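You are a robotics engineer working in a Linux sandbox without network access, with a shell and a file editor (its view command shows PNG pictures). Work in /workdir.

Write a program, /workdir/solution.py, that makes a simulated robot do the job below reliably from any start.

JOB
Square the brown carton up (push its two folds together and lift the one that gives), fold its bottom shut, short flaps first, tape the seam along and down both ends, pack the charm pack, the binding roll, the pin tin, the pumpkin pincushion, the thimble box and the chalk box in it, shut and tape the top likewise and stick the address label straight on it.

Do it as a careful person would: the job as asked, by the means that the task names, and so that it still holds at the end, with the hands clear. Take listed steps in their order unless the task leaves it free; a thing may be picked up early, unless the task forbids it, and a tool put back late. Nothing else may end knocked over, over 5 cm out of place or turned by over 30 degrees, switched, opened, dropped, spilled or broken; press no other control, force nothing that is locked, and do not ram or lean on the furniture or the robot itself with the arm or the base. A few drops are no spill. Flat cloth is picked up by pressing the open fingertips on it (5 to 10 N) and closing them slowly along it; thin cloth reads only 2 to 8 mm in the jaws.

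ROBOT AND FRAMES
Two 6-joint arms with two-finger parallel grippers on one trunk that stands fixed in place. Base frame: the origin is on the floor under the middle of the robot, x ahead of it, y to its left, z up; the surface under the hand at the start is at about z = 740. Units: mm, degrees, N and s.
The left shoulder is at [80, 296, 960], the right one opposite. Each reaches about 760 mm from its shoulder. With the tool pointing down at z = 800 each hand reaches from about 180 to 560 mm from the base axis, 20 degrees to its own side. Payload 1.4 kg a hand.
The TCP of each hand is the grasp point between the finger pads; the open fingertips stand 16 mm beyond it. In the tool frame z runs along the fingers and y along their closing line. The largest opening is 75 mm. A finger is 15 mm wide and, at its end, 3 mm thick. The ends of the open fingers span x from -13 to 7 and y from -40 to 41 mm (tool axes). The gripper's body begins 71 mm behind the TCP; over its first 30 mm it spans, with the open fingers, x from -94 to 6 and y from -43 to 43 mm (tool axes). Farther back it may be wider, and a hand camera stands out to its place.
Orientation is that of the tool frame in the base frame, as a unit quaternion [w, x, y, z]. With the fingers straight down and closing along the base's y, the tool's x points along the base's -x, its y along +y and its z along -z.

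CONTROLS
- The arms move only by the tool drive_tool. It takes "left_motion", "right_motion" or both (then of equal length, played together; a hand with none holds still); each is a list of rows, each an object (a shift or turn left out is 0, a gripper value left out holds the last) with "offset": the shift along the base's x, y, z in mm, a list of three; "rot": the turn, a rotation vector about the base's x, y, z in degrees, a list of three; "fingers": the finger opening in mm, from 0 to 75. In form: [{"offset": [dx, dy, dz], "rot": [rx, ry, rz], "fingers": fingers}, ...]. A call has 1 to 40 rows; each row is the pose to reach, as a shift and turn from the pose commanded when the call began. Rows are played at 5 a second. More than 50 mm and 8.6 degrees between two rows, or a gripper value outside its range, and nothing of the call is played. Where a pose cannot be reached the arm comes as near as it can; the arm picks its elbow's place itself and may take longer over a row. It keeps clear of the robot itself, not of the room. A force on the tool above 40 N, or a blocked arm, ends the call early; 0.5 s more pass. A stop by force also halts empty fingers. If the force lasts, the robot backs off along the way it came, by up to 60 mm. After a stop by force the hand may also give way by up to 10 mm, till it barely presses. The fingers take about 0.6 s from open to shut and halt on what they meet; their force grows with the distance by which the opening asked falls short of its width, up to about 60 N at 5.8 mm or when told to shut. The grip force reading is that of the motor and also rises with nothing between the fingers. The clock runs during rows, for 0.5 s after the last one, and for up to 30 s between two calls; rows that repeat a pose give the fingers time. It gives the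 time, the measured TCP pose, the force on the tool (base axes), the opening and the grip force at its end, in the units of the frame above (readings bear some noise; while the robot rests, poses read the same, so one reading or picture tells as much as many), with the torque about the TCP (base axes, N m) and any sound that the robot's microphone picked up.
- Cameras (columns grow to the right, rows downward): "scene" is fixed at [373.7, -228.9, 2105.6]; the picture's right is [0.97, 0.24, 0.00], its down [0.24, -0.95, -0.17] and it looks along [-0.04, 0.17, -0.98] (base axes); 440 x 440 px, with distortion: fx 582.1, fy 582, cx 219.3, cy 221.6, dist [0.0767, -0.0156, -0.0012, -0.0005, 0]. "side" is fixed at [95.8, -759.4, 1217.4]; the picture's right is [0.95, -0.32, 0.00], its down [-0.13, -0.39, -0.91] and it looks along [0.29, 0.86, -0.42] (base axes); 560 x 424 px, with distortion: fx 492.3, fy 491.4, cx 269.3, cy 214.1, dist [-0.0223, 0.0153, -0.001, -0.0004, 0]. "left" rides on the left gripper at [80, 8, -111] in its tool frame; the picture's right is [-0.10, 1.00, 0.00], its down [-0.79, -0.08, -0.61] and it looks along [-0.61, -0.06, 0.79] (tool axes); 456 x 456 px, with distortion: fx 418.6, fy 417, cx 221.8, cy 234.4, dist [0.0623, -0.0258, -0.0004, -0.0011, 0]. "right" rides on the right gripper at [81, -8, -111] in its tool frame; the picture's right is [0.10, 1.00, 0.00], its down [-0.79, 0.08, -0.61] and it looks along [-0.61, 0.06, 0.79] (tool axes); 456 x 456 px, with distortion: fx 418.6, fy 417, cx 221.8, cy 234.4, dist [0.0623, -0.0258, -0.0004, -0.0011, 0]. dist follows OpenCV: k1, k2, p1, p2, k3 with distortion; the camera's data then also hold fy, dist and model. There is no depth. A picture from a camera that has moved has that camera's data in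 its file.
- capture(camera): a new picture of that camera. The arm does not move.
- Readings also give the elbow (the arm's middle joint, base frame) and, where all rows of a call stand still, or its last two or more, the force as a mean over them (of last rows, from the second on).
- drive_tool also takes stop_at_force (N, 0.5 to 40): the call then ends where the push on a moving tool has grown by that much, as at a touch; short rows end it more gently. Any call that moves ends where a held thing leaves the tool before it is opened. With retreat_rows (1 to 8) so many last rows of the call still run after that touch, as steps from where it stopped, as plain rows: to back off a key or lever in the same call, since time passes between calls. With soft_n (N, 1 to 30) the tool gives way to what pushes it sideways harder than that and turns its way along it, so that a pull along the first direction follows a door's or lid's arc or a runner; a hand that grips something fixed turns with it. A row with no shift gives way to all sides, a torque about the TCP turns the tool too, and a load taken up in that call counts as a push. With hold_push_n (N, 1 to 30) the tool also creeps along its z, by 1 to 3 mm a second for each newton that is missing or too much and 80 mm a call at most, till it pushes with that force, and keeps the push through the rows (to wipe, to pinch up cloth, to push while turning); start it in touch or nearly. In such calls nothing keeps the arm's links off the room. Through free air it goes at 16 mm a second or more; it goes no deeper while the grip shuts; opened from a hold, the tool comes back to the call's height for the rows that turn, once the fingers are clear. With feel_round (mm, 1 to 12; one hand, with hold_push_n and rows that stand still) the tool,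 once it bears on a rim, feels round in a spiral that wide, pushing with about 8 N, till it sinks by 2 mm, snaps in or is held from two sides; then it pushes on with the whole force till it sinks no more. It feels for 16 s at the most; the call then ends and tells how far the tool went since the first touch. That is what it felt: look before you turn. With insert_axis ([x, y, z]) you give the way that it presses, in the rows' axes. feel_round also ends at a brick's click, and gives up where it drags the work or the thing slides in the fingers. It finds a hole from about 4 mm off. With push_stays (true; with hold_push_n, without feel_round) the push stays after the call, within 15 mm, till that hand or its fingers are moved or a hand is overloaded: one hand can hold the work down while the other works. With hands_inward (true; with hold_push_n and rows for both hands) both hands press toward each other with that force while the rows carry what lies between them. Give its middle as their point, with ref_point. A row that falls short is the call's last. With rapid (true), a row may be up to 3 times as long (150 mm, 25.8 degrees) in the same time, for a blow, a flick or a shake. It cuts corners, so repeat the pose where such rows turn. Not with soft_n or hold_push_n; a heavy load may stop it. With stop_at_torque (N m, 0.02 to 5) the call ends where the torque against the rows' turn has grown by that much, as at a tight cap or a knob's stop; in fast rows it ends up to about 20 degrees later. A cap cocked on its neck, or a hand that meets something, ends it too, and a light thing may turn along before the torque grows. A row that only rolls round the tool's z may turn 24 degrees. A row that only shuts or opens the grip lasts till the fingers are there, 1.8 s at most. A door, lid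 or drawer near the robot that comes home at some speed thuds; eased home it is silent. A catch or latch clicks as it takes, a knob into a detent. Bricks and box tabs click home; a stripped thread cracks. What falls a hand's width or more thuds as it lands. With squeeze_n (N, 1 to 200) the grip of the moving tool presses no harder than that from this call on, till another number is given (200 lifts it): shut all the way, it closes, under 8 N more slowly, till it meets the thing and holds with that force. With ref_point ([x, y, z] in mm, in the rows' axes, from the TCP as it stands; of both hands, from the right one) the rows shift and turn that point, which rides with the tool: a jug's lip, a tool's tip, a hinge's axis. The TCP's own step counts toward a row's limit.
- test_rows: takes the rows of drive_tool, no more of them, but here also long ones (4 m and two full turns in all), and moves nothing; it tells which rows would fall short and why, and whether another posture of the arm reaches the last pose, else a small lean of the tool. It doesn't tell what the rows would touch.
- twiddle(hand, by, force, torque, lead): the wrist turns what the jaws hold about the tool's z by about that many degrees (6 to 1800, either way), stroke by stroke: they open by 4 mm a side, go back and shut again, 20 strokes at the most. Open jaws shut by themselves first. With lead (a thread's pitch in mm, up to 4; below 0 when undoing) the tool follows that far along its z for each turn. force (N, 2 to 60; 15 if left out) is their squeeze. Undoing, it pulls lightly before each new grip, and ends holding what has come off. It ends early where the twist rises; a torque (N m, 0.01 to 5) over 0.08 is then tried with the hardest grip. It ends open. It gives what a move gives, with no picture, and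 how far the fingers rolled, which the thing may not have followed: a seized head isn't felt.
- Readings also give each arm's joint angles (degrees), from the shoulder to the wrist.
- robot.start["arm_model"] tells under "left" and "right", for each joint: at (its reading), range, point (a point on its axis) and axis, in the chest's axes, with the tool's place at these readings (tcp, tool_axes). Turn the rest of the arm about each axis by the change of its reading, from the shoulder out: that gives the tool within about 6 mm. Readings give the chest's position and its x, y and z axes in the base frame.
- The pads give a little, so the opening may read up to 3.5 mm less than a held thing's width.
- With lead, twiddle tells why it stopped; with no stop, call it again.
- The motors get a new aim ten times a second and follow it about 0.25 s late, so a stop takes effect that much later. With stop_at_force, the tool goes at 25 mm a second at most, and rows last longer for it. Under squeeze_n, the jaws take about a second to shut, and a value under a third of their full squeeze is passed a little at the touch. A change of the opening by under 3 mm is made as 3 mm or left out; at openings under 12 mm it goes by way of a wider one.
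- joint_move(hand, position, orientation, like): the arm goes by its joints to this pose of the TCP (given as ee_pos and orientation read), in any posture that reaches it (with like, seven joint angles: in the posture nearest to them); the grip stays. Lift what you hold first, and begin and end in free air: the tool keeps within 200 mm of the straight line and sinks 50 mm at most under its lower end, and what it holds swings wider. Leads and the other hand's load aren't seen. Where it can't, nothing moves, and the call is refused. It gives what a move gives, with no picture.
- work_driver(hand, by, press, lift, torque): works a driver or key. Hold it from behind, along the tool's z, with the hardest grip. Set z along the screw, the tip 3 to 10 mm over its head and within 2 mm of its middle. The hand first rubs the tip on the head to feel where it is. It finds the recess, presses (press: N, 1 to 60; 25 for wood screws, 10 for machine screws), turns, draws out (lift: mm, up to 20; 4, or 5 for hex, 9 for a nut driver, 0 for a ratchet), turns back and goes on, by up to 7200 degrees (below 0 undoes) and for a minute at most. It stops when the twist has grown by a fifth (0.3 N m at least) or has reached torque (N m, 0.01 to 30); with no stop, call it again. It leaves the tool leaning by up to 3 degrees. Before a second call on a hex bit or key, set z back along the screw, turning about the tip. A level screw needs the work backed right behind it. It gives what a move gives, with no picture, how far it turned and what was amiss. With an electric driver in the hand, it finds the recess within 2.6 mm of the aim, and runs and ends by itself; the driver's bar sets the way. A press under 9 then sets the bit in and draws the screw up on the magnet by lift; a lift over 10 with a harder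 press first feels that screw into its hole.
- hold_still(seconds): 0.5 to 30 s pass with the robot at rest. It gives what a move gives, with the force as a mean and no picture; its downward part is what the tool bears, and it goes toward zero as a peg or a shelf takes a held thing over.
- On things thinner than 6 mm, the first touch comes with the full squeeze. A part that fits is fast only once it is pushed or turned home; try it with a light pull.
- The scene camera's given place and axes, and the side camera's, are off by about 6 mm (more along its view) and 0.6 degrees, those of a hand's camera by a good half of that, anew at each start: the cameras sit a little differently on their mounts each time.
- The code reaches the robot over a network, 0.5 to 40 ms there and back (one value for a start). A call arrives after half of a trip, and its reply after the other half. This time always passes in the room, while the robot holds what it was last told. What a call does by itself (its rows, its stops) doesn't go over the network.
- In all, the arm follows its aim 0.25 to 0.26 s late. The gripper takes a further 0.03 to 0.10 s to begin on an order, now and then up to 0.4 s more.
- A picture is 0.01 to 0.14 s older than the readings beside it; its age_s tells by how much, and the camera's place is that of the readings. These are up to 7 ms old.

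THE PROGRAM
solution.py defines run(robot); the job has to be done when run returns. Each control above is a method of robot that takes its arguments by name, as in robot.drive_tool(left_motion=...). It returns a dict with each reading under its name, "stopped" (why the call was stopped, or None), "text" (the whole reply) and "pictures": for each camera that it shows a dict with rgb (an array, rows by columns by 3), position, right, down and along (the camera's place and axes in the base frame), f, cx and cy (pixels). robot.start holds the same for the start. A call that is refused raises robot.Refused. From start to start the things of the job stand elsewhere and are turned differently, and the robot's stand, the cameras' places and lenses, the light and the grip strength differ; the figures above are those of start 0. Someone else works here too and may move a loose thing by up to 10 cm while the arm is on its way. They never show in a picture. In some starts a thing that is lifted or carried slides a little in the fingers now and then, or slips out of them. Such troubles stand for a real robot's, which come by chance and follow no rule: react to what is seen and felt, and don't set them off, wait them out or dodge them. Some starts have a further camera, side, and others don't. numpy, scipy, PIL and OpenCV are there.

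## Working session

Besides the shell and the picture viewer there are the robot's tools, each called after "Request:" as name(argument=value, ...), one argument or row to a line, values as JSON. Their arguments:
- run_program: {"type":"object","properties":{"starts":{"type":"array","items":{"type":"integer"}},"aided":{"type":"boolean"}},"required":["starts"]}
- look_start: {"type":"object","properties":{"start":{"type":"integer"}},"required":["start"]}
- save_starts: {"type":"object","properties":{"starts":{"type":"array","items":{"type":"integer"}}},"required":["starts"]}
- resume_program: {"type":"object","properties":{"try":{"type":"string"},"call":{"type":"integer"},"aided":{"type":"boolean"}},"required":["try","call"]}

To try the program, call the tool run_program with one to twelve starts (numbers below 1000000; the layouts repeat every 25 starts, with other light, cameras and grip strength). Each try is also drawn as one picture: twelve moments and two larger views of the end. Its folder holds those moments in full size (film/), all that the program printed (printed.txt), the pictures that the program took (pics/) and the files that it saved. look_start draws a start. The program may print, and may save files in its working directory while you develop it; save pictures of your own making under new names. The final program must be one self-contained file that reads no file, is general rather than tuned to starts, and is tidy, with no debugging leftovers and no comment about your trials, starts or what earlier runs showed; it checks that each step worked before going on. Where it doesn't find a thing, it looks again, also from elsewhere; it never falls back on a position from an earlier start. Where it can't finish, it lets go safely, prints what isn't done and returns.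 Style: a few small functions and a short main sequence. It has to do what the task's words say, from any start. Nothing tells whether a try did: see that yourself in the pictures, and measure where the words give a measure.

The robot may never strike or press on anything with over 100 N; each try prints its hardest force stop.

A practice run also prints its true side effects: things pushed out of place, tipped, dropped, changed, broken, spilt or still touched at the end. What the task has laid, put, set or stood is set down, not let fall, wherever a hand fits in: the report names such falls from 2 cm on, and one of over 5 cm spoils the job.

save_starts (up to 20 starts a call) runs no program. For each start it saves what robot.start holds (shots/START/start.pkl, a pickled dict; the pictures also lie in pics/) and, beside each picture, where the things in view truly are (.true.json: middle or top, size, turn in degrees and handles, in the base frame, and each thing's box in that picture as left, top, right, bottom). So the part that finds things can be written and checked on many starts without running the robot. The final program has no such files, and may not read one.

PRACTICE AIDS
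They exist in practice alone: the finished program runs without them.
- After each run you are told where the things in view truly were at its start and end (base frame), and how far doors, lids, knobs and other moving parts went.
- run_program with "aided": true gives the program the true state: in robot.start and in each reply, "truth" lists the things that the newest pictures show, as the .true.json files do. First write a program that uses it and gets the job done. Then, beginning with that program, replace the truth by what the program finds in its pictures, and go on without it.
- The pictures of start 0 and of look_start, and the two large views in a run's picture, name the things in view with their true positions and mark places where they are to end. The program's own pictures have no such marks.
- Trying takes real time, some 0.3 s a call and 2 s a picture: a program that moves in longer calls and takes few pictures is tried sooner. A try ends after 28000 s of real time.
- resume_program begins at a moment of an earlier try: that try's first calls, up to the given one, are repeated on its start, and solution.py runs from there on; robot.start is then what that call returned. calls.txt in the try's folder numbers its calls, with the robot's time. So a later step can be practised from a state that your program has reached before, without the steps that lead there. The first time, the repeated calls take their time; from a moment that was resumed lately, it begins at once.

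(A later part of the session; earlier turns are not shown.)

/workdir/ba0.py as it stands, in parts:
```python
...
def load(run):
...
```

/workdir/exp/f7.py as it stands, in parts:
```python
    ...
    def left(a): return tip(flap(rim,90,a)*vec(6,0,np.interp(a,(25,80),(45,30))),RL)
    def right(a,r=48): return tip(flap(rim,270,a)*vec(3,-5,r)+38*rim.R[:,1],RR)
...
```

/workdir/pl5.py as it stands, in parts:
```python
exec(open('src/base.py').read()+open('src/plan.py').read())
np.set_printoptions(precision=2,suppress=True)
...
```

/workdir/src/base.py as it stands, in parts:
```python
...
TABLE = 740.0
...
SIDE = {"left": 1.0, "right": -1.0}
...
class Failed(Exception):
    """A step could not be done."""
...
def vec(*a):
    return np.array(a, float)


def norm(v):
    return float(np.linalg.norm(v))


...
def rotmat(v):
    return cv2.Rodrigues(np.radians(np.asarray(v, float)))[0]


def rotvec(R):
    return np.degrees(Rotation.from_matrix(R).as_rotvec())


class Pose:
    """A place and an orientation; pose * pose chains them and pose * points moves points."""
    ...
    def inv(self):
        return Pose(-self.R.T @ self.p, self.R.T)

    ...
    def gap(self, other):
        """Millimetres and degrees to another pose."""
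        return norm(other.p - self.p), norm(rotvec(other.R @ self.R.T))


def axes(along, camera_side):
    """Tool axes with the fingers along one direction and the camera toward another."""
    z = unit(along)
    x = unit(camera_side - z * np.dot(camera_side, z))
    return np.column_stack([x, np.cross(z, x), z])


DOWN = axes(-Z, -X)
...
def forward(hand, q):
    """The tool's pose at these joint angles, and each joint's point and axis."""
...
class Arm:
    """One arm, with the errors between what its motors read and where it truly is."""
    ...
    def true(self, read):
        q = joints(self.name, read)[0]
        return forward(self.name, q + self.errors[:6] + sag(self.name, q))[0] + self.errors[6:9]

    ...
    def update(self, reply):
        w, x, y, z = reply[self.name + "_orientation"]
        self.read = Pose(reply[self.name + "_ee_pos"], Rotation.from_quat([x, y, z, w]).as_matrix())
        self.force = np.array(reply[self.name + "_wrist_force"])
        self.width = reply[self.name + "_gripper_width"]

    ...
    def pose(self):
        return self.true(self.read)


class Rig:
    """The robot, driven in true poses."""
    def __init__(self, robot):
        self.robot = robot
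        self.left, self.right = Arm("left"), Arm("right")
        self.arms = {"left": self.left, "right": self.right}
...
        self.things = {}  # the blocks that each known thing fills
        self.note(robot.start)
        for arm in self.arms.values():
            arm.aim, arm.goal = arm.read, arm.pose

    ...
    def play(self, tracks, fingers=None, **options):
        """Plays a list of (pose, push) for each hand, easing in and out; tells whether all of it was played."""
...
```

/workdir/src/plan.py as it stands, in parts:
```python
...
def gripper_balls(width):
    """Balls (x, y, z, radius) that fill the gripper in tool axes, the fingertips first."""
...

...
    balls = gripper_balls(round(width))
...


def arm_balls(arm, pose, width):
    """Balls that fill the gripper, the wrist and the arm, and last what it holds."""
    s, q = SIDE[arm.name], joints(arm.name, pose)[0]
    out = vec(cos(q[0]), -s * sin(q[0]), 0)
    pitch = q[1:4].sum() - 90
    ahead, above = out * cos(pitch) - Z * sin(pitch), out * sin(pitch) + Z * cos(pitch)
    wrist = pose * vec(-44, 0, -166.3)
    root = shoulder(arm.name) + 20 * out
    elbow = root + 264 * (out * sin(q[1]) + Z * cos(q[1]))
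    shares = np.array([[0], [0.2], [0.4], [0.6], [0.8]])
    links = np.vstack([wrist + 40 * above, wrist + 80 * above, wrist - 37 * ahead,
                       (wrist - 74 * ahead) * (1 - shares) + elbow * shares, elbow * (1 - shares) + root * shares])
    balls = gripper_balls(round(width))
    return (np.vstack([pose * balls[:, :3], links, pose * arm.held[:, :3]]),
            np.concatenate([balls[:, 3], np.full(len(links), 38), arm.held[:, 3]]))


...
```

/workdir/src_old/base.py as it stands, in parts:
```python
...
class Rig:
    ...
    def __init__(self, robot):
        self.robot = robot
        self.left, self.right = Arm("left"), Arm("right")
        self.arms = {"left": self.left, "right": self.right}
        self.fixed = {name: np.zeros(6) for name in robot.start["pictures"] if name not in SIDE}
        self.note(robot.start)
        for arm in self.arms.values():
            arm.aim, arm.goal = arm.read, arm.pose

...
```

```bash
cd /workdir; cat > src/sight.py <<'E'


# ---------------------------------------------------------------- pictures

class View:
    """A picture, with where its camera and the arms stood."""

    def __init__(self, g, name):
        picture = g.robot.capture(camera=name)["pictures"][name]
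        self.name, self.rgb = name, np.asarray(picture["rgb"], np.uint8)
        self.lens = np.array([[picture["f"], 0, picture["cx"]], [0, picture.get("fy", picture["f"]), picture["cy"]], [0, 0, 1]])
        self.dist = np.array(picture.get("dist", np.zeros(5)), float)
        axes_given = Rotation.from_matrix(np.column_stack([picture[k] for k in ("right", "down", "along")]))
        self.given = Pose(picture["position"], axes_given.as_matrix())
        self.stood = {hand: (arm.read, arm.width) for hand, arm in g.arms.items()}
        self.place(g)
        self.mask(g)

    def place(self, g):
        """Puts the camera where it truly is."""
        if self.name in SIDE:
            arm, read = g.arms[self.name], self.stood[self.name][0]
            carrier, mount, errors = arm.true(read), read.inv() * self.given, arm.errors[9:]
        else:
            carrier, mount, errors = Pose(), self.given, g.errors
        self.pose = carrier * Pose(mount.p + errors[:3], rotmat(errors[3:]) @ mount.R)

    def mask(self, g):
        """Marks the pixels that the robot leaves in sight."""
        free = np.ones(self.rgb.shape[:2], np.uint8)
        for hand, (read, width) in self.stood.items():
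            points, radii = arm_balls(g.arms[hand], g.arms[hand].true(read), width)
            for pixel, radius, depth in zip(self.pixels(points), radii, (points - self.pose.p) @ self.pose.R[:, 2]):
                if depth > radius + 25:
                    spare = 4 if hand == self.name else 15
                    cv2.circle(free, pixel.astype(int), int(self.lens[0, 0] * (radius + spare) / depth), 0, -1)
        self.free = free > 0

    def pixels(self, points):
        p = (np.asarray(points, float) - self.pose.p) @ self.pose.R
        xy = np.clip(p[..., :2] / np.maximum(p[..., 2:], 1), -20, 20)
        r = np.minimum((xy * xy).sum(-1, keepdims=True), 1)
        k1, k2, p1, p2, k3 = self.dist
        xy = xy * (1 + r * (k1 + r * (k2 + r * k3)) + 2 * xy @ vec([p2], [p1])) + r * vec(p2, p1)
        return xy * self.lens.diagonal()[:2] + self.lens[:2, 2]

    def rays(self, pixels):
        """Directions through pixels, in the camera's axes."""
        xy = cv2.undistortPoints(np.asarray(pixels, float).reshape(-1, 1, 2), self.lens, self.dist).reshape(-1, 2)
        rays = np.column_stack([xy, np.ones(len(xy))])
        return rays / np.linalg.norm(rays, axis=1, keepdims=True)

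    def sample(self, image, points):
        """What an image laid over this picture holds at a grid of points."""
        return cv2.remap(image.astype(np.float32), self.pixels(points).astype(np.float32), None, cv2.INTER_LINEAR)


# ---------------------------------------------------------------- calibration

SURVEY = {
    "left": ((-25, 0, 135, 70, 40, 5), (10, 30, 85, 80, 35, 25), (30, -25, 150, 10, 75, 95), (20, 10, 80, 65, 80, 80),
             (40, -20, 105, 75, 100, 25), (25, 5, 130, -15, 90, -100), (45, -10, 150, -10, 125, -95), (25, 30, 60, 80, 95, -90)),
    "right": ((0, 30, 95, 75, 40, 40), (-25, -5, 135, 35, 35, 65), (10, -15, 125, 30, 100, 95), (50, -25, 110, 75, 95, 60),
              (30, 20, 115, 15, 145, -80), (20, 0, 145, -20, 130, -95), (30, -20, 130, 30, 85, -80), (-20, 25, 60, 70, 75, -100))}
PARK = {hand: Pose((230, 480 * s, 990), rotmat(30 * s * Z) @ DOWN) for hand, s in SIDE.items()}


def features(view):
    """Rays to the distinct spots of a picture, and their descriptors."""
    grey = cv2.cvtColor(view.rgb, cv2.COLOR_RGB2GRAY)
    sift = cv2.SIFT_create(contrastThreshold=0.012 * grey.mean() / 100)
    spots, codes = sift.detectAndCompute(grey, view.free.astype(np.uint8))
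    if len(spots) < 3:
        return np.tile(Z, (3, 1)), np.zeros((3, 128))
    return view.rays(np.array([s.pt for s in spots]) - 0.25), np.sqrt(codes / codes.sum(1, keepdims=True))


def matches(views):
    """For each spot seen in two pictures, the numbers of both and its ray in each."""
    found = []
    for (i, (rays, codes)), (j, (others, theirs)) in itertools.combinations(enumerate(map(features, views)), 2):
        apart = cdist(codes, theirs)
        nearest, (first, second) = apart.argmin(1), np.sort(apart, 1)[:, :2].T
        good = np.flatnonzero((first < np.minimum(0.75 * second, 0.5)) & (apart.argmin(0)[nearest] == np.arange(len(codes))))
        found += [((i, j), (rays[k], others[nearest[k]])) for k in good if len(good) >= 4]
    if len(found) < 50:
        raise Failed("the cameras show too little to calibrate the arms")
    return [np.array(column) for column in zip(*found)]


def calibrate(g, views, pairs, touches=()):
    """Finds the errors of arms and cameras that make matching rays meet and put the touches on the table."""
    numbers, rays = pairs
    spread = np.array(([0.7] * 3 + [3] * 3 + [15] * 3 + [3] * 3 + [0.3] * 3) * 2 + [6] * 3 + [0.5] * 3)

    def misses(errors):
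        g.left.errors, g.right.errors, g.errors = np.split(errors, [15, 30])
        for view in views:
            view.place(g)
        p, R = (np.array(a)[numbers] for a in zip(*((v.pose.p, v.pose.R) for v in views)))
        d = np.einsum("nkij,nkj->nki", R, rays)
        normals = np.cross(p[:, 1:] - p[:, :1], d)
        heights = [lowest(arm.true(read), 0) - TABLE for arm, read in touches]
        return np.append(420 * (normals[:, 0] * d[:, 1]).sum(1) / np.linalg.norm(normals, axis=(1, 2)), heights)

    errors = np.concatenate([g.left.errors, g.right.errors, g.errors])
    for scale in (2, 1, 1) if touches else (40, 40, 20, 20, 10, 10, 5, 5, 3, 2, 2, 1, 1):
        miss = misses(errors)
        slopes = np.column_stack([(misses(errors + step) - miss) / 0.01 for step in 0.01 * np.eye(36)])
        weights = np.where(np.arange(len(miss)) < len(rays), (scale + miss ** 2 / scale) ** -2, 1)
        errors = errors - np.linalg.solve(slopes.T * weights @ slopes + np.diag(spread ** -2), slopes.T * weights @ miss + errors / spread ** 2)
    agreeing = (np.abs(misses(errors)) < 1).sum()
    for view in views:
        view.mask(g)
    for arm in g.arms.values():
        arm.goal = arm.true(arm.aim)
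    return agreeing


def survey(g):
    """Pictures from above and from many postures of both arms."""
    g.play({hand: [(arm.pose + 40 * Z, 0 * Z), (PARK[hand], 0 * Z)] for hand, arm in g.arms.items()}, dict(left=75, right=75))
    views = [View(g, "scene")]
    for postures in zip(*SURVEY.values()):
        g.play({hand: [(forward(hand, q)[0], 0 * Z)] * 3 for hand, q in zip(SURVEY, postures)})
        views += [View(g, hand) for hand in SIDE]
    return views
E
python3 - <<'E'
s=open('src/base.py').read()
s=s.replace('''        self.fixed = {name: np.zeros(6) for name in robot.start["pictures"] if name not in SIDE}\n''','''        self.errors = np.zeros(6)  # shift and turn of the scene camera\n''')
open('src/base.py','w').write(s)
s=open('src/plan.py').read()
s=s.replace('''def arm_balls(''','''def lowest(pose, width):
    """The height of the gripper's lowest point."""
    balls = gripper_balls(round(width))
    return ((pose * balls[:, :3])[:, 2] - balls[:, 3]).min()


def arm_balls(''')
open('src/plan.py','w').write(s)
E
cp src/dev.py src_old/dev_v1.py; cp mk src_old/mk_v1
cat > src/dev.py <<'E'

import pickle, re, base64, io, time, zlib
np.set_printoptions(precision=1, suppress=True, linewidth=200)
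RESUME = None
class DEV:
    n = 0; g = None; T = {}; views = []; said = []; f = None
def log(*a):
    print(re.sub(r'\[ +', '[', re.sub(' +', ' ', ' '.join('%.1f' % x if isinstance(x, float) else str(x) for x in a))), file=DEV.f, flush=True)
class _Pk(pickle.Pickler):
    def persistent_id(s, o):
        if type(o).__name__ in ('Pose', 'Block', 'View', 'Carton', 'Good', 'Floor', 'Arm', 'Spot') and not isinstance(o, type): return (type(o).__name__, dict(o.__dict__))
class _Up(pickle.Unpickler):
    def persistent_load(s, i):
        o = globals()[i[0]].__new__(globals()[i[0]]); o.__dict__.update(i[1]); return o
def dumps(o): b = io.BytesIO(); _Pk(b).dump(o); return b.getvalue()
def loads(b): return _Up(io.BytesIO(b)).load()
def keep(g):
    pickle.dump((DEV.n, zlib.compress(dumps(({h: dict(a.__dict__) for h, a in g.arms.items()}, {k: v for k, v in g.__dict__.items() if k not in ('robot', 'arms', 'left', 'right', 'reply', 'views')})))), DEV.st); DEV.st.flush()
class Taped:
    def __init__(s, robot): s.r = robot
    def __getattr__(s, k):
        f = getattr(s.r, k)
        if k in ('start', 'Refused'): return f
        def call(**kw):
            keep(DEV.g) if DEV.g else 0
            r = f(**kw); DEV.n += 1
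            DEV.last = {t['name']: t for t in r.get('truth', [])} if k == 'capture' else {}; DEV.T.update(DEV.last)
            odd = [l for l in r['text'].split('\n') if not l.startswith(('t:', 'left_', 'right_', 'chest', 'left joints', 'right joints', 'taken', 'truth', 'stops so'))]
            if odd or r['stopped']: log('  #%d' % DEV.n, k, r['stopped'], odd)
            return r
        return call
_rig, _view = Rig.__init__, View.__init__
def _rig2(g, robot):
    DEV.f = open('log.txt', 'w'); DEV.st = open('states.bin', 'wb'); DEV.vf = open('views.bin', 'wb')
    _rig(g, Taped(robot)); DEV.g = g
    if RESUME:
        DEV.n = RESUME[0]
        arms, rest = loads(zlib.decompress(base64.b64decode(RESUME[1])))
        for h, d in arms.items(): g.arms[h].__dict__.update(d)
        g.__dict__.update(rest)
def _view2(v, g, name):
    _view(v, g, name); v.truth = DEV.last; v.n = DEV.n
    pickle.dump(dumps(v), DEV.vf); DEV.vf.flush()
Rig.__init__, View.__init__ = _rig2, _view2
def side(g):
    if 'side' in g.robot.start['pictures'] or RESUME:
        try: g.robot.capture(camera='side')
        except g.robot.Refused: pass
def state(g, tag='', pic=False, show=('brown carton',)):
    if pic: side(g)
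    o = []
    for n, t in sorted(DEV.T.items()):
        if 'now' in t: o.append(''.join(w[0] for w in n.split()[2:]).upper()[:2] + '=%d' % t['now'])
        elif n in show: o.append('%s%s y%d t%d' % (n.split()[-1], np.array(t['centre'], int), t['yaw'], t['tilt']))
    a = ' | '.join('%s %s e%s F%s w%.0f' % (h[0], np.round(m.pose * m.point).astype(int), np.round(-m.lag).astype(int), np.round(m.force).astype(int), m.width) for h, m in g.arms.items() if m.goal.gap(PARK[h])[0] > 30)
    log('#%d' % DEV.n, tag, a, ' '.join(x for x in o if x not in DEV.said and not x.endswith(('=0', '=1')))); DEV.said = o
E
cat > mk <<'E'
#!/usr/bin/env python3
# mk files... [@run:call]   (dev build);  mk final
import sys,pickle,base64,glob,os,py_compile,re
os.chdir('/workdir')
fs=[a for a in sys.argv[1:] if a[0]!='@' and a!='final']
core=[f'src/{n}.py' for n in 'base plan sight things carton tape goods main'.split() if os.path.exists(f'src/{n}.py')]
if 'final' in sys.argv:
    s=''.join(l for f in core for l in open(f) if not re.match(r'\s*(log|state|side)\(',l))
else: s=''.join(open(f).read() for f in core+['src/dev.py']+fs)
for a in sys.argv[1:]:
    if a[0]=='@':
        r,c,*k=a[1:].split(':'); d=glob.glob(f'runs/{r}*')[0] if '_' not in r else f'runs/{r.replace("_","_start")}'; f=open(d+'/states.bin','rb'); S={}
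        try:
            while 1: n,b=pickle.load(f); S[n]=b
        except EOFError: pass
        s+='\nRESUME = (%s, %r)\n'%(c,base64.b64encode(S[int((k or [c])[0])])); print(d)
open('solution.py','w').write(s); py_compile.compile('solution.py',doraise=True)
E
cat > off.py <<'E'
# offline access to the sources and to recorded views
import os,glob,sys
os.chdir('/workdir')
exec(''.join(open(f'src/{n}.py').read() for n in 'base plan sight things carton tape goods main dev'.split() if os.path.exists(f'src/{n}.py')))
def log(*a): pass
def stream(f):
    f=open(f,'rb')
    try:
        while 1: yield pickle.load(f)
    except (EOFError,pickle.UnpicklingError): pass
def rundir(r): return glob.glob(f'runs/{r}*')[0] if '_' not in r else r if r.startswith('runs') else f'runs/{r.replace("_","_start")}'
def views_of(r): return [loads(b) for b in stream(rundir(r)+'/views.bin')]
def rig_of(r,n=None):
    S=dict(stream(rundir(r)+'/states.bin')); arms,rest=loads(zlib.decompress(S[max(S) if n is None else n]))
    g=Rig.__new__(Rig); g.left,g.right=Arm('left'),Arm('right'); g.arms=dict(left=g.left,right=g.right)
    for h,d in arms.items(): g.arms[h].__dict__.update(d)
    g.__dict__.update(rest); return g
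def montage(ims,cols,name='v/a.png',gamma=.7,scale=1):
    H=max(i.shape[0] for i in ims); W=max(i.shape[1] for i in ims); o=[]
    for i in ims:
        if i.ndim==2: i=np.dstack([i]*3)
        z=np.zeros((H,W,3),'uint8'); z[:i.shape[0],:i.shape[1]]=255*(np.clip(i[:,:,::-1],0,255)/255)**gamma; o.append(z)
    while len(o)%cols: o.append(o[0]*0)
    im=np.vstack([np.hstack(o[i:i+cols]) for i in range(0,len(o),cols)])
    cv2.imwrite(name,im if scale==1 else cv2.resize(im,None,fx=scale,fy=scale,interpolation=cv2.INTER_AREA))
E
cat > exp/c1.py <<'E'
def run(robot):
    g = Rig(robot); views = survey(g); t = time.time()
    pairs = matches(views); log(len(pairs[0]), calibrate(g, views, pairs), time.time() - t)
    log(g.left.errors); log(g.right.errors); log(g.errors); keep(g)
E
./mk exp/c1.py
```

```text
(no output)
```

Request:
run_program(
  starts=[0,1,3,15,22,7],
  aided=true,
)

```text
start 0: the program ran to its end; ended at 33 s after 26 calls; force stops 0; side effects: none; picture: runs/057_start0/film.png
truly, at the start (base frame, mm): brown carton middle [348.0, -25.0, 742.0], turned -90.0 degrees; charm pack middle [253.0, 155.0, 752.0], turned -90.0 degrees; brown carton inside top [303.0, -25.0, 813.0], turned -90.0 degrees; binding roll middle [266.0, 282.0, 759.0], turned 173.0 degrees; pin tin middle [343.0, 155.0, 750.0], turned -90.0 degrees; pumpkin pincushion middle [458.0, 222.0, 756.0], turned -61.0 degrees; thimble box middle [541.0, 300.0, 756.0], turned -100.0 degrees; chalk box middle [433.0, 312.0, 750.0], turned -172.0 degrees; address label middle [531.0, 205.0, 815.0], turned -90.0 degrees; brown carton left bottom flap middle [266.0, 5.0, 748.0], turned to 0.0 degrees (shut 90.0, open 0.0); brown carton front bottom flap middle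 [262.0, -25.0, 742.0], turned to 0.0 degrees (shut 90.0, open 0.0); brown carton left wall middle [348.0, 5.0, 748.0], turned to 2.0 degrees (shut 90.0, open 0.0); brown carton back bottom flap middle [262.0, -165.0, 751.0], turned to 0.0 degrees (shut 90.0, open 0.0); brown carton left top flap middle [430.0, 5.0, 748.0], turned to 0.0 degrees (shut 90.0, open 0.0); brown carton back wall middle [348.0, -165.0, 751.0], turned to 178.0 degrees (shut 90.0, open 0.0); brown carton front top flap middle [434.0, -25.0, 742.0], turned to 0.0 degrees (shut 90.0, open 0.0)
truly, at the end (base frame, mm): brown carton middle [348.0, -25.0, 742.0], turned -90.0 degrees; charm pack middle [253.0, 155.0, 752.0], turned -90.0 degrees; brown carton inside top [303.0, -25.0, 813.0], turned -90.0 degrees; binding roll middle [266.0, 282.0, 759.0], turned 173.0 degrees; pin tin middle [343.0, 155.0, 750.0], turned -90.0 degrees; pumpkin pincushion middle [458.0, 222.0, 756.0], turned -61.0 degrees; thimble box middle [541.0, 300.0, 756.0], turned -100.0 degrees; chalk box middle [433.0, 312.0, 750.0], turned -172.0 degrees; address label middle [531.0, 205.0, 815.0], turned -90.0 degrees; label feeder middle [569.0, 205.0, 777.0], turned -90.0 degrees; brown carton left top flap middle [430.0, 5.0, 748.0], turned to 0.0 degrees (shut 90.0, open 0.0); brown carton front top flap middle [434.0, -25.0, 742.0], turned to 0.0 degrees (shut 90.0, open 0.0); brown carton left wall middle [348.0, 5.0, 748.0], turned to 2.0 degrees (shut 90.0, open 0.0); red tape gun middle [382.0, -363.0, 769.0], turned 10.0 degrees; brown carton left bottom flap middle [266.0, 5.0, 748.0], turned to 0.0 degrees (shut 90.0, open 0.0); carton leaflet middle [687.0, -105.0, 873.0], turned -90.0 degrees
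truly, parts that move: brown carton left bottom flap turns from 90 (shut) to 0 (open) degrees: 0 at the start, 0 to 0 on the way, 0 at the end; brown carton front bottom flap turns from 90 (shut) to 0 (open) degrees: 0 at the start, 0 to 0 on the way, 0 at the end; brown carton left wall turns from 90 (shut) to 0 (open) degrees: 2 at the start, 2 to 2 on the way, 2 at the end; brown carton back bottom flap turns from 90 (shut) to 0 (open) degrees: 0 at the start, 0 to 0 on the way, 0 at the end; brown carton left top flap turns from 90 (shut) to 0 (open) degrees: 0 at the start, 0 to 0 on the way, 0 at the end; brown carton back wall turns from 90 (shut) to 0 (open) degrees: 178 at the start, 178 to 178 on the way, 178 at the end; brown carton front top flap turns from 90 (shut) to 0 (open) degrees: 0 at the start, 0 to 0 on the way, 0 at the end; brown carton right bottom flap turns from 90 (shut) to 0 (open) degrees: -0 at the start, -0 to -0 on the way, -0 at the end

start 1: the program ran to its end; ended at 32 s after 26 calls; force stops 0; side effects: none; picture: runs/057_start1/film.png
truly, at the start (base frame, mm): brown carton middle [464.0, -28.0, 742.0], turned -22.0 degrees; charm pack middle [396.0, 222.0, 752.0], turned -69.0 degrees; brown carton inside top [447.0, -69.0, 813.0], turned -22.0 degrees; binding roll middle [434.0, 320.0, 759.0], turned -98.0 degrees; pin tin middle [542.0, 158.0, 750.0], turned 95.0 degrees; pumpkin pincushion middle [478.0, 228.0, 756.0], turned -90.0 degrees; thimble box middle [369.0, 325.0, 756.0], turned -84.0 degrees; chalk box middle [578.0, 315.0, 750.0], turned -157.0 degrees; address label middle [625.0, 195.0, 815.0], turned -98.0 degrees; brown carton left bottom flap middle [405.0, -93.0, 748.0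], turned to 0.0 degrees (shut 90.0, open 0.0); brown carton front bottom flap middle [431.0, -108.0, 742.0], turned to 0.0 degrees (shut 90.0, open 0.0); brown carton left wall middle [436.0, -16.0, 748.0], turned to 2.0 degrees (shut 90.0, open 0.0); brown carton left top flap middle [467.0, 60.0, 748.0], turned to 0.0 degrees (shut 90.0, open 0.0); brown carton front top flap middle [496.0, 52.0, 742.0], turned to 0.0 degrees (shut 90.0, open 0.0); brown carton back bottom flap middle [561.0, -160.0, 751.0], turned to 0.0 degrees (shut 90.0, open 0.0); brown carton back wall middle [593.0, -80.0, 751.0], turned to 178.0 degrees (shut 90.0, open 0.0)
truly, at the end (base frame, mm): brown carton middle [464.0, -28.0, 742.0], turned -22.0 degrees; charm pack middle [396.0, 222.0, 752.0], turned -69.0 degrees; brown carton inside top [447.0, -69.0, 813.0], turned -22.0 degrees; binding roll middle [434.0, 320.0, 759.0], turned -98.0 degrees; pin tin middle [542.0, 158.0, 750.0], turned 95.0 degrees; pumpkin pincushion middle [478.0, 228.0, 756.0], turned -90.0 degrees; thimble box middle [369.0, 325.0, 756.0], turned -84.0 degrees; chalk box middle [578.0, 315.0, 750.0], turned -157.0 degrees; address label middle [625.0, 195.0, 815.0], turned -98.0 degrees; brown carton left top flap middle [467.0, 60.0, 748.0], turned to 0.0 degrees (shut 90.0, open 0.0); brown carton front top flap middle [496.0, 52.0, 742.0], turned to 0.0 degrees (shut 90.0, open 0.0); label feeder middle [663.0, 190.0, 777.0], turned -98.0 degrees; red tape gun middle [516.0, -353.0, 769.0], turned -3.0 degrees; swift arm middle [518.0, -543.0, 748.0], turned 0.0 degrees; brown carton left wall middle [436.0, -16.0, 748.0], turned to 2.0 degrees (shut 90.0, open 0.0); brown carton back top flap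 middle [626.0, 0.0, 751.0], turned to 0.0 degrees (shut 90.0, open 0.0)
truly, parts that move: brown carton left bottom flap turns from 90 (shut) to 0 (open) degrees: 0 at the start, 0 to 0 on the way, 0 at the end; brown carton front bottom flap turns from 90 (shut) to 0 (open) degrees: 0 at the start, 0 to 0 on the way, 0 at the end; brown carton left wall turns from 90 (shut) to 0 (open) degrees: 2 at the start, 2 to 2 on the way, 2 at the end; brown carton left top flap turns from 90 (shut) to 0 (open) degrees: 0 at the start, 0 to 0 on the way, 0 at the end; brown carton front top flap turns from 90 (shut) to 0 (open) degrees: 0 at the start, 0 to 0 on the way, 0 at the end; brown carton back bottom flap turns from 90 (shut) to 0 (open) degrees: 0 at the start, 0 to 0 on the way, 0 at the end; brown carton back wall turns from 90 (shut) to 0 (open) degrees: 178 at the start, 178 to 178 on the way, 178 at the end; brown carton right bottom flap turns from 90 (shut) to 0 (open) degrees: -0 at the start, -0 to -0 on the way, -0 at the end

start 3: the program ran to its end; ended at 32 s after 26 calls; force stops 0; side effects: none; picture: runs/057_start3/film.png
truly, at the start (base frame, mm): brown carton middle [498.0, -175.0, 742.0], turned -90.0 degrees; charm pack middle [384.0, 23.0, 752.0], turned -13.0 degrees; brown carton inside top [453.0, -175.0, 813.0], turned -90.0 degrees; binding roll middle [478.0, 148.0, 759.0], turned -145.0 degrees; pin tin middle [574.0, -16.0, 750.0], turned -160.0 degrees; pumpkin pincushion middle [458.0, -25.0, 756.0], turned -83.0 degrees; thimble box middle [363.0, 166.0, 756.0], turned 77.0 degrees; chalk box middle [592.0, 70.0, 750.0], turned 57.0 degrees; address label middle [681.0, 55.0, 815.0], turned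 -90.0 degrees; brown carton front bottom flap middle [412.0, -175.0, 742.0], turned to 0.0 degrees (shut 90.0, open 0.0); brown carton left bottom flap middle [416.0, -145.0, 748.0], turned to 0.0 degrees (shut 90.0, open 0.0); brown carton back bottom flap middle [412.0, -315.0, 751.0], turned to 0.0 degrees (shut 90.0, open 0.0); brown carton right bottom flap middle [415.0, -345.0, 744.0], turned to -0.0 degrees (shut 90.0, open 0.0); brown carton left wall middle [498.0, -145.0, 748.0], turned to 2.0 degrees (shut 90.0, open 0.0); brown carton back wall middle [498.0, -315.0, 751.0], turned to 178.0 degrees (shut 90.0, open 0.0); brown carton right wall middle [498.0, -345.0, 744.0], turned to 2.0 degrees (shut 90.0, open 0.0)
truly, at the end (base frame, mm): brown carton middle [498.0, -175.0, 742.0], turned -90.0 degrees; charm pack middle [384.0, 23.0, 752.0], turned -13.0 degrees; brown carton inside top [453.0, -175.0, 813.0], turned -90.0 degrees; binding roll middle [478.0, 148.0, 759.0], turned -145.0 degrees; pin tin middle [574.0, -16.0, 750.0], turned -160.0 degrees; pumpkin pincushion middle [458.0, -25.0, 756.0], turned -83.0 degrees; thimble box middle [363.0, 166.0, 756.0], turned 77.0 degrees; chalk box middle [592.0, 70.0, 750.0], turned 57.0 degrees; address label middle [681.0, 55.0, 815.0], turned -90.0 degrees; red tape gun middle [532.0, -513.0, 769.0], turned 10.0 degrees; brown carton right wall middle [498.0, -345.0, 744.0], turned to 2.0 degrees (shut 90.0, open 0.0); brown carton back wall middle [498.0, -315.0, 751.0], turned to 178.0 degrees (shut 90.0, open 0.0); brown carton right top flap middle [580.0, -345.0, 744.0], turned to -0.0 degrees (shut 90.0, open 0.0); brown carton back top flap middle [584.0, -315.0, 751.0], turned to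 0.0 degrees (shut 90.0, open 0.0); brown carton right bottom flap middle [415.0, -345.0, 744.0], turned to -0.0 degrees (shut 90.0, open 0.0); brown carton back bottom flap middle [412.0, -315.0, 751.0], turned to 0.0 degrees (shut 90.0, open 0.0)
truly, parts that move: brown carton front bottom flap turns from 90 (shut) to 0 (open) degrees: 0 at the start, 0 to 0 on the way, 0 at the end; brown carton left bottom flap turns from 90 (shut) to 0 (open) degrees: 0 at the start, 0 to 0 on the way, 0 at the end; brown carton back bottom flap turns from 90 (shut) to 0 (open) degrees: 0 at the start, 0 to 0 on the way, 0 at the end; brown carton right bottom flap turns from 90 (shut) to 0 (open) degrees: -0 at the start, -0 to -0 on the way, -0 at the end; brown carton left wall turns from 90 (shut) to 0 (open) degrees: 2 at the start, 2 to 2 on the way, 2 at the end; brown carton back wall turns from 90 (shut) to 0 (open) degrees: 178 at the start, 178 to 178 on the way, 178 at the end; brown carton right wall turns from 90 (shut) to 0 (open) degrees: 2 at the start, 2 to 2 on the way, 2 at the end; brown carton left top flap turns from 90 (shut) to 0 (open) degrees: 0 at the start, 0 to 0 on the way, 0 at the end

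start 15: the program ran to its end; ended at 32 s after 26 calls; force stops 0; side effects: none; picture: runs/057_start15/film.png
truly, at the start (base frame, mm): brown carton middle [438.0, -274.0, 742.0], turned -90.0 degrees; charm pack middle [508.0, 63.0, 752.0], turned -141.0 degrees; brown carton inside top [394.0, -274.0, 813.0], turned -90.0 degrees; binding roll middle [283.0, 97.0, 759.0], turned 121.0 degrees; pin tin middle [386.0, 101.0, 750.0], turned 156.0 degrees; pumpkin pincushion middle [488.0, -57.0, 756.0], turned 151.0 degrees; thimble box middle [653.0, 87.0, 756.0], turned -171.0 degrees; chalk box middle [599.0, -201.0, 750.0], turned 46.0 degrees; address label middle [623.0, -19.0, 815.0], turned -87.0 degrees; brown carton front bottom flap middle [352.0, -273.0, 742.0], turned to 0.0 degrees (shut 90.0, open 0.0); brown carton left bottom flap middle [356.0, -243.0, 748.0], turned to 0.0 degrees (shut 90.0, open 0.0); brown carton back bottom flap middle [351.0, -413.0, 751.0], turned to 0.0 degrees (shut 90.0, open 0.0); brown carton left wall middle [439.0, -244.0, 748.0], turned to 2.0 degrees (shut 90.0, open 0.0); brown carton back wall middle [437.0, -414.0, 751.0], turned to 178.0 degrees (shut 90.0, open 0.0); brown carton right bottom flap middle [355.0, -444.0, 744.0], turned to -0.0 degrees (shut 90.0, open 0.0); brown carton right wall middle [437.0, -444.0, 744.0], turned to 2.0 degrees (shut 90.0, open 0.0)
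truly, at the end (base frame, mm): brown carton middle [438.0, -274.0, 742.0], turned -90.0 degrees; charm pack middle [508.0, 63.0, 752.0], turned -141.0 degrees; brown carton inside top [394.0, -274.0, 813.0], turned -90.0 degrees; binding roll middle [283.0, 97.0, 759.0], turned 121.0 degrees; pin tin middle [386.0, 101.0, 750.0], turned 156.0 degrees; pumpkin pincushion middle [488.0, -57.0, 756.0], turned 151.0 degrees; thimble box middle [653.0, 87.0, 756.0], turned -171.0 degrees; chalk box middle [599.0, -201.0, 750.0], turned 46.0 degrees; address label middle [623.0, -19.0, 815.0], turned -87.0 degrees; red tape gun middle [468.0, -589.0, 769.0], turned 14.0 degrees; brown carton back top flap middle [524.0, -415.0, 751.0], turned to 0.0 degrees (shut 90.0, open 0.0); brown carton back wall middle [437.0, -414.0, 751.0], turned to 178.0 degrees (shut 90.0, open 0.0); brown carton right wall middle [437.0, -444.0, 744.0], turned to 2.0 degrees (shut 90.0, open 0.0); brown carton back bottom flap middle [351.0, -413.0, 751.0], turned to 0.0 degrees (shut 90.0, open 0.0); brown carton right bottom flap middle [355.0, -444.0, 744.0], turned to -0.0 degrees (shut 90.0, open 0.0); label feeder middle [661.0, -17.0, 777.0], turned -87.0 degrees
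truly, parts that move: brown carton front bottom flap turns from 90 (shut) to 0 (open) degrees: 0 at the start, 0 to 0 on the way, 0 at the end; brown carton left bottom flap turns from 90 (shut) to 0 (open) degrees: 0 at the start, 0 to 0 on the way, 0 at the end; brown carton back bottom flap turns from 90 (shut) to 0 (open) degrees: 0 at the start, 0 to 0 on the way, 0 at the end; brown carton left wall turns from 90 (shut) to 0 (open) degrees: 2 at the start, 2 to 2 on the way, 2 at the end; brown carton back wall turns from 90 (shut) to 0 (open) degrees: 178 at the start, 178 to 178 on the way, 178 at the end; brown carton right bottom flap turns from 90 (shut) to 0 (open) degrees: -0 at the start, -0 to -0 on the way, -0 at the end; brown carton right wall turns from 90 (shut) to 0 (open) degrees: 2 at the start, 2 to 2 on the way, 2 at the end; brown carton left top flap turns from 90 (shut) to 0 (open) degrees: 0 at the start, 0 to 0 on the way, 0 at the end

start 22: the program ran to its end; ended at 33 s after 26 calls; force stops 0; side effects: none; picture: runs/057_start22/film.png
truly, at the start (base frame, mm): brown carton middle [488.0, -194.0, 742.0], turned -89.0 degrees; charm pack middle [462.0, 22.0, 752.0], turned 50.0 degrees; brown carton inside top [444.0, -195.0, 813.0], turned -89.0 degrees; binding roll middle [443.0, 138.0, 759.0], turned -135.0 degrees; pin tin middle [714.0, 164.0, 750.0], turned -120.0 degrees; pumpkin pincushion middle [543.0, 193.0, 756.0], turned 29.0 degrees; thimble box middle [670.0, -79.0, 756.0], turned 127.0 degrees; chalk box middle [591.0, 14.0, 750.0], turned 86.0 degrees; address label middle [655.0, 51.0, 815.0], turned -91.0 degrees; brown carton left bottom flap middle [405.0, -165.0, 748.0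], turned to 0.0 degrees (shut 90.0, open 0.0); brown carton front bottom flap middle [402.0, -196.0, 742.0], turned to 0.0 degrees (shut 90.0, open 0.0); brown carton back bottom flap middle [405.0, -335.0, 751.0], turned to 0.0 degrees (shut 90.0, open 0.0); brown carton left wall middle [487.0, -164.0, 748.0], turned to 2.0 degrees (shut 90.0, open 0.0); brown carton right bottom flap middle [409.0, -365.0, 744.0], turned to -0.0 degrees (shut 90.0, open 0.0); brown carton back wall middle [491.0, -334.0, 751.0], turned to 178.0 degrees (shut 90.0, open 0.0); brown carton right wall middle [492.0, -364.0, 744.0], turned to 2.0 degrees (shut 90.0, open 0.0)
truly, at the end (base frame, mm): brown carton middle [488.0, -194.0, 742.0], turned -89.0 degrees; charm pack middle [462.0, 22.0, 752.0], turned 50.0 degrees; brown carton inside top [444.0, -195.0, 813.0], turned -89.0 degrees; binding roll middle [443.0, 138.0, 759.0], turned -135.0 degrees; pin tin middle [714.0, 164.0, 750.0], turned -120.0 degrees; pumpkin pincushion middle [543.0, 193.0, 756.0], turned 29.0 degrees; thimble box middle [670.0, -79.0, 756.0], turned 127.0 degrees; chalk box middle [591.0, 14.0, 750.0], turned 86.0 degrees; address label middle [655.0, 51.0, 815.0], turned -91.0 degrees; red tape gun middle [573.0, -563.0, 769.0], turned 6.0 degrees; brown carton right wall middle [492.0, -364.0, 744.0], turned to 2.0 degrees (shut 90.0, open 0.0); brown carton back wall middle [491.0, -334.0, 751.0], turned to 178.0 degrees (shut 90.0, open 0.0); brown carton right top flap middle [574.0, -362.0, 744.0], turned to -0.0 degrees (shut 90.0, open 0.0); label feeder middle [693.0, 50.0, 777.0], turned -91.0 degrees; brown carton back top flap middle [577.0, -332.0, 751.0], turned to 0.0 degrees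 (shut 90.0, open 0.0); brown carton right bottom flap middle [409.0, -365.0, 744.0], turned to -0.0 degrees (shut 90.0, open 0.0)
truly, parts that move: brown carton left bottom flap turns from 90 (shut) to 0 (open) degrees: 0 at the start, 0 to 0 on the way, 0 at the end; brown carton front bottom flap turns from 90 (shut) to 0 (open) degrees: 0 at the start, 0 to 0 on the way, 0 at the end; brown carton back bottom flap turns from 90 (shut) to 0 (open) degrees: 0 at the start, 0 to 0 on the way, 0 at the end; brown carton left wall turns from 90 (shut) to 0 (open) degrees: 2 at the start, 2 to 2 on the way, 2 at the end; brown carton right bottom flap turns from 90 (shut) to 0 (open) degrees: -0 at the start, -0 to -0 on the way, -0 at the end; brown carton back wall turns from 90 (shut) to 0 (open) degrees: 178 at the start, 178 to 178 on the way, 178 at the end; brown carton right wall turns from 90 (shut) to 0 (open) degrees: 2 at the start, 2 to 2 on the way, 2 at the end; brown carton left top flap turns from 90 (shut) to 0 (open) degrees: 0 at the start, 0 to 0 on the way, 0 at the end

start 7: the program ran to its end; ended at 33 s after 26 calls; force stops 0; side effects: none; picture: runs/057_start7/film.png
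truly, at the start (base frame, mm): brown carton middle [327.0, -8.0, 742.0], turned -81.0 degrees; charm pack middle [208.0, 138.0, 752.0], turned 78.0 degrees; brown carton inside top [283.0, -15.0, 813.0], turned -81.0 degrees; binding roll middle [206.0, 237.0, 759.0], turned -145.0 degrees; pin tin middle [335.0, 238.0, 750.0], turned -161.0 degrees; pumpkin pincushion middle [417.0, 162.0, 756.0], turned 161.0 degrees; thimble box middle [280.0, 159.0, 756.0], turned 103.0 degrees; chalk box middle [426.0, 305.0, 750.0], turned -17.0 degrees; address label middle [564.0, 233.0, 815.0], turned -117.0 degrees; brown carton left bottom flap middle [240.0, 9.0, 748.0], turned to 0.0 degrees (shut 90.0, open 0.0); brown carton left wall middle [322.0, 22.0, 748.0], turned to 2.0 degrees (shut 90.0, open 0.0); brown carton front bottom flap middle [241.0, -22.0, 742.0], turned to 0.0 degrees (shut 90.0, open 0.0); brown carton left top flap middle [403.0, 35.0, 748.0], turned to 0.0 degrees (shut 90.0, open 0.0); brown carton back bottom flap middle [264.0, -160.0, 751.0], turned to 0.0 degrees (shut 90.0, open 0.0); brown carton back wall middle [349.0, -146.0, 751.0], turned to 178.0 degrees (shut 90.0, open 0.0); brown carton front top flap middle [412.0, 6.0, 742.0], turned to 0.0 degrees (shut 90.0, open 0.0)
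truly, at the end (base frame, mm): brown carton middle [327.0, -8.0, 742.0], turned -81.0 degrees; charm pack middle [208.0, 138.0, 752.0], turned 78.0 degrees; brown carton inside top [283.0, -15.0, 813.0], turned -81.0 degrees; binding roll middle [206.0, 237.0, 759.0], turned -145.0 degrees; pin tin middle [335.0, 238.0, 750.0], turned -161.0 degrees; pumpkin pincushion middle [417.0, 162.0, 756.0], turned 161.0 degrees; thimble box middle [280.0, 159.0, 756.0], turned 103.0 degrees; chalk box middle [426.0, 305.0, 750.0], turned -17.0 degrees; address label middle [564.0, 233.0, 815.0], turned -117.0 degrees; label feeder middle [598.0, 216.0, 777.0], turned -117.0 degrees; brown carton left top flap middle [403.0, 35.0, 748.0], turned to 0.0 degrees (shut 90.0, open 0.0); brown carton front top flap middle [412.0, 6.0, 742.0], turned to 0.0 degrees (shut 90.0, open 0.0); red tape gun middle [372.0, -362.0, 769.0], turned 16.0 degrees; brown carton left wall middle [322.0, 22.0, 748.0], turned to 2.0 degrees (shut 90.0, open 0.0); swift arm middle [368.0, -543.0, 748.0], turned 0.0 degrees; swift arm middle [368.0, -605.0, 748.0], turned 0.0 degrees
truly, parts that move: brown carton left bottom flap turns from 90 (shut) to 0 (open) degrees: 0 at the start, 0 to 0 on the way, 0 at the end; brown carton left wall turns from 90 (shut) to 0 (open) degrees: 2 at the start, 2 to 2 on the way, 2 at the end; brown carton front bottom flap turns from 90 (shut) to 0 (open) degrees: 0 at the start, 0 to 0 on the way, 0 at the end; brown carton left top flap turns from 90 (shut) to 0 (open) degrees: 0 at the start, 0 to 0 on the way, 0 at the end; brown carton back bottom flap turns from 90 (shut) to 0 (open) degrees: 0 at the start, 0 to 0 on the way, 0 at the end; brown carton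 back wall turns from 90 (shut) to 0 (open) degrees: 178 at the start, 178 to 178 on the way, 178 at the end; brown carton front top flap turns from 90 (shut) to 0 (open) degrees: 0 at the start, 0 to 0 on the way, 0 at the end; brown carton back top flap turns from 90 (shut) to 0 (open) degrees: 0 at the start, 0 to 0 on the way, 0 at the end
```

```bash
cd /workdir; for d in runs/057*; do echo $d; cat $d/log.txt; done
```

```text
runs/057_start0
2480 1083 6.2
[-0.4 -1.1 1.6 2.8 -0.3 1. 11.8 4.8 1.4 2.3 1.1 -1.5 0.2 -0.2 -0. ]
[-0.5 -0. -0.7 -3.4 -3.9 -0.8 -18.8 -6.2 -0.9 -6.6 4. -0.9 0.1 0.1 -0.1]
[1.1 0.2 -0.1 -0.1 -0.3 0.2]
runs/057_start1
3113 1617 13.6
[-0.1 -1. 0.1 -2.3 -2.2 -1.3 -6.8 -2.4 -7.3 -0.2 0.3 -2.1 0.1 -0.1 0. ]
[-0. -0.1 0. 1.4 -0. -2.8 2.6 -11.5 -2.3 0.5 0.2 -4.1 0. 0.2 -0. ]
[0.7 2.2 1.5 -0.1 0.3 -0.1]
runs/057_start15
2758 1476 8.7
[0. -0.5 -0.4 2.5 -0.6 3.8 6.8 4.1 -1.5 -1.3 -2.1 7.8 0.3 -0.2 0. ]
[0.2 0.1 0. 0.1 1.2 1.7 -0.3 2.7 3.7 -1.8 1.1 -5.9 -0.4 -0.1 0. ]
[-1. -1.1 -0.4 -0.1 0.4 -0.1]
runs/057_start22
2269 1176 16.6
[0. -0.6 0.4 5. 0. -1.3 16.3 -6.9 -2.5 1.2 2. 2.9 -0. -0.3 -0. ]
[-0.1 -0.3 0. 1.2 -0. -1.3 1.4 -3.3 0.4 -2.2 0.2 3.7 -0.3 -0. -0. ]
[-2.8 1.6 0.3 0.5 0.7 0. ]
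runs/057_start3
2392 1098 15.2
[0.3 -0.6 0.6 1.4 1.6 -0.4 5.7 -0.3 7.5 -3.5 -3. 1.7 -0. 0. 0.1]
[0.1 -0.3 -0.1 4. 0.1 -1.4 15.9 5.8 2.5 2.2 -1.8 -2.8 0.2 0. 0. ]
[-3.5 -0.9 -1.6 -0.2 0.4 0.1]
runs/057_start7
2663 1180 13.1
[0.4 -1.6 0.2 5.7 -0.1 -1. 22.6 -3.1 -6.3 -2.9 2.9 1.8 -0.1 0.2 -0. ]
[0.1 -0.3 0. 0.9 1.5 -1.6 2. 1.8 5.1 6.3 -0.8 -8.7 0.1 0.3 -0. ]
[-3.9 0.2 0.2 -0.1 0.4 0.3]
```

```bash
cd /workdir; cat > ca1.py <<'E'
exec(open('off.py').read())
np.set_printoptions(precision=2)
for r in sys.argv[1:]:
    g=rig_of(r); V=views_of(r); pairs=matches(V); numbers,rays=pairs
    pickle.dump(pairs,open(rundir(r)+'/pairs.pkl','wb'))
    for v in V: v.place(g)
    P0=[v.pose for v in V]
    def misses(x):
        x=x.reshape(-1,6); p=np.array([a.p+e[:3] for a,e in zip(P0,x)])[numbers]; R=np.array([rotmat(e[3:])@a.R for a,e in zip(P0,x)])[numbers]
        d=np.einsum("nkij,nkj->nki",R,rays); n=np.cross(p[:,1:]-p[:,:1],d)
        return 420*(n[:,0]*d[:,1]).sum(1)/np.linalg.norm(n,axis=(1,2))
    m=misses(np.zeros(6*len(V)))
    print(r,[(abs(m)<t).mean().round(2) for t in(.5,1,2,4,8)])
    for i,v in enumerate(V):
        k=(numbers==i).any(1); mt=(v.stood[v.name][0].inv()*v.given) if i else v.given
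        print(v.name[0],k.sum(),(abs(m[k])<4).sum(),np.median(abs(m[k][abs(m[k])<4])).round(2),mt.p,rotvec(mt.R))
E
python3 ca1.py 057_0; python3 - <<'E'
exec(open('/workdir/off.py').read())
V=views_of('057_0')
montage([v.rgb*(.4+.6*v.free[...,None]) for v in V[:1]+V[1::2]+V[2::2]],6,scale=.6)
E
```

```text
057_0 [np.float64(0.33), np.float64(0.44), np.float64(0.49), np.float64(0.52), np.float64(0.54)]
s 271 114 0.31 [ 373.7 -228.9 2105.6] [-168.81  -21.      1.83]
l 244 120 0.27 [  81.11    7.61 -111.26] [-28.48 -31.34  91.77]
r 244 114 0.46 [  80.62   -7.32 -110.98] [-30.46 -27.76  81.2 ]
l 194 84 0.51 [  81.15    7.67 -110.54] [-28.44 -31.26  91.66]
r 347 185 0.27 [  80.49   -7.19 -110.71] [-30.45 -27.82  81.04]
l 303 179 0.27 [  80.73    7.86 -111.25] [-28.39 -31.39  91.75]
r 196 53 0.51 [  80.79   -7.51 -110.64] [-30.54 -27.77  81.05]
l 395 226 0.49 [  80.91    8.12 -111.31] [-28.44 -31.37  91.86]
r 380 235 0.28 [  80.35   -7.24 -110.91] [-30.48 -27.64  81.18]
l 417 242 0.29 [  80.8     7.44 -111.24] [-28.3  -31.4   91.77]
r 195 101 0.35 [  80.41   -8.19 -110.9 ] [-30.64 -27.74  81.06]
l 419 251 0.31 [  79.86    8.25 -111.39] [-28.43 -31.44  91.7 ]
r 216 75 0.34 [  80.22   -8.4  -110.79] [-30.69 -27.65  81.1 ]
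l 397 254 0.35 [  80.1     8.4  -111.55] [-28.48 -31.46  91.83]
r 206 93 0.41 [  80.12   -8.34 -110.83] [-30.61 -27.7   81.12]
l 348 183 0.38 [  79.84    7.72 -111.61] [-28.41 -31.42  91.75]
r 188 57 0.52 [  80.22   -8.41 -111.09] [-30.59 -27.66  81.12]
```

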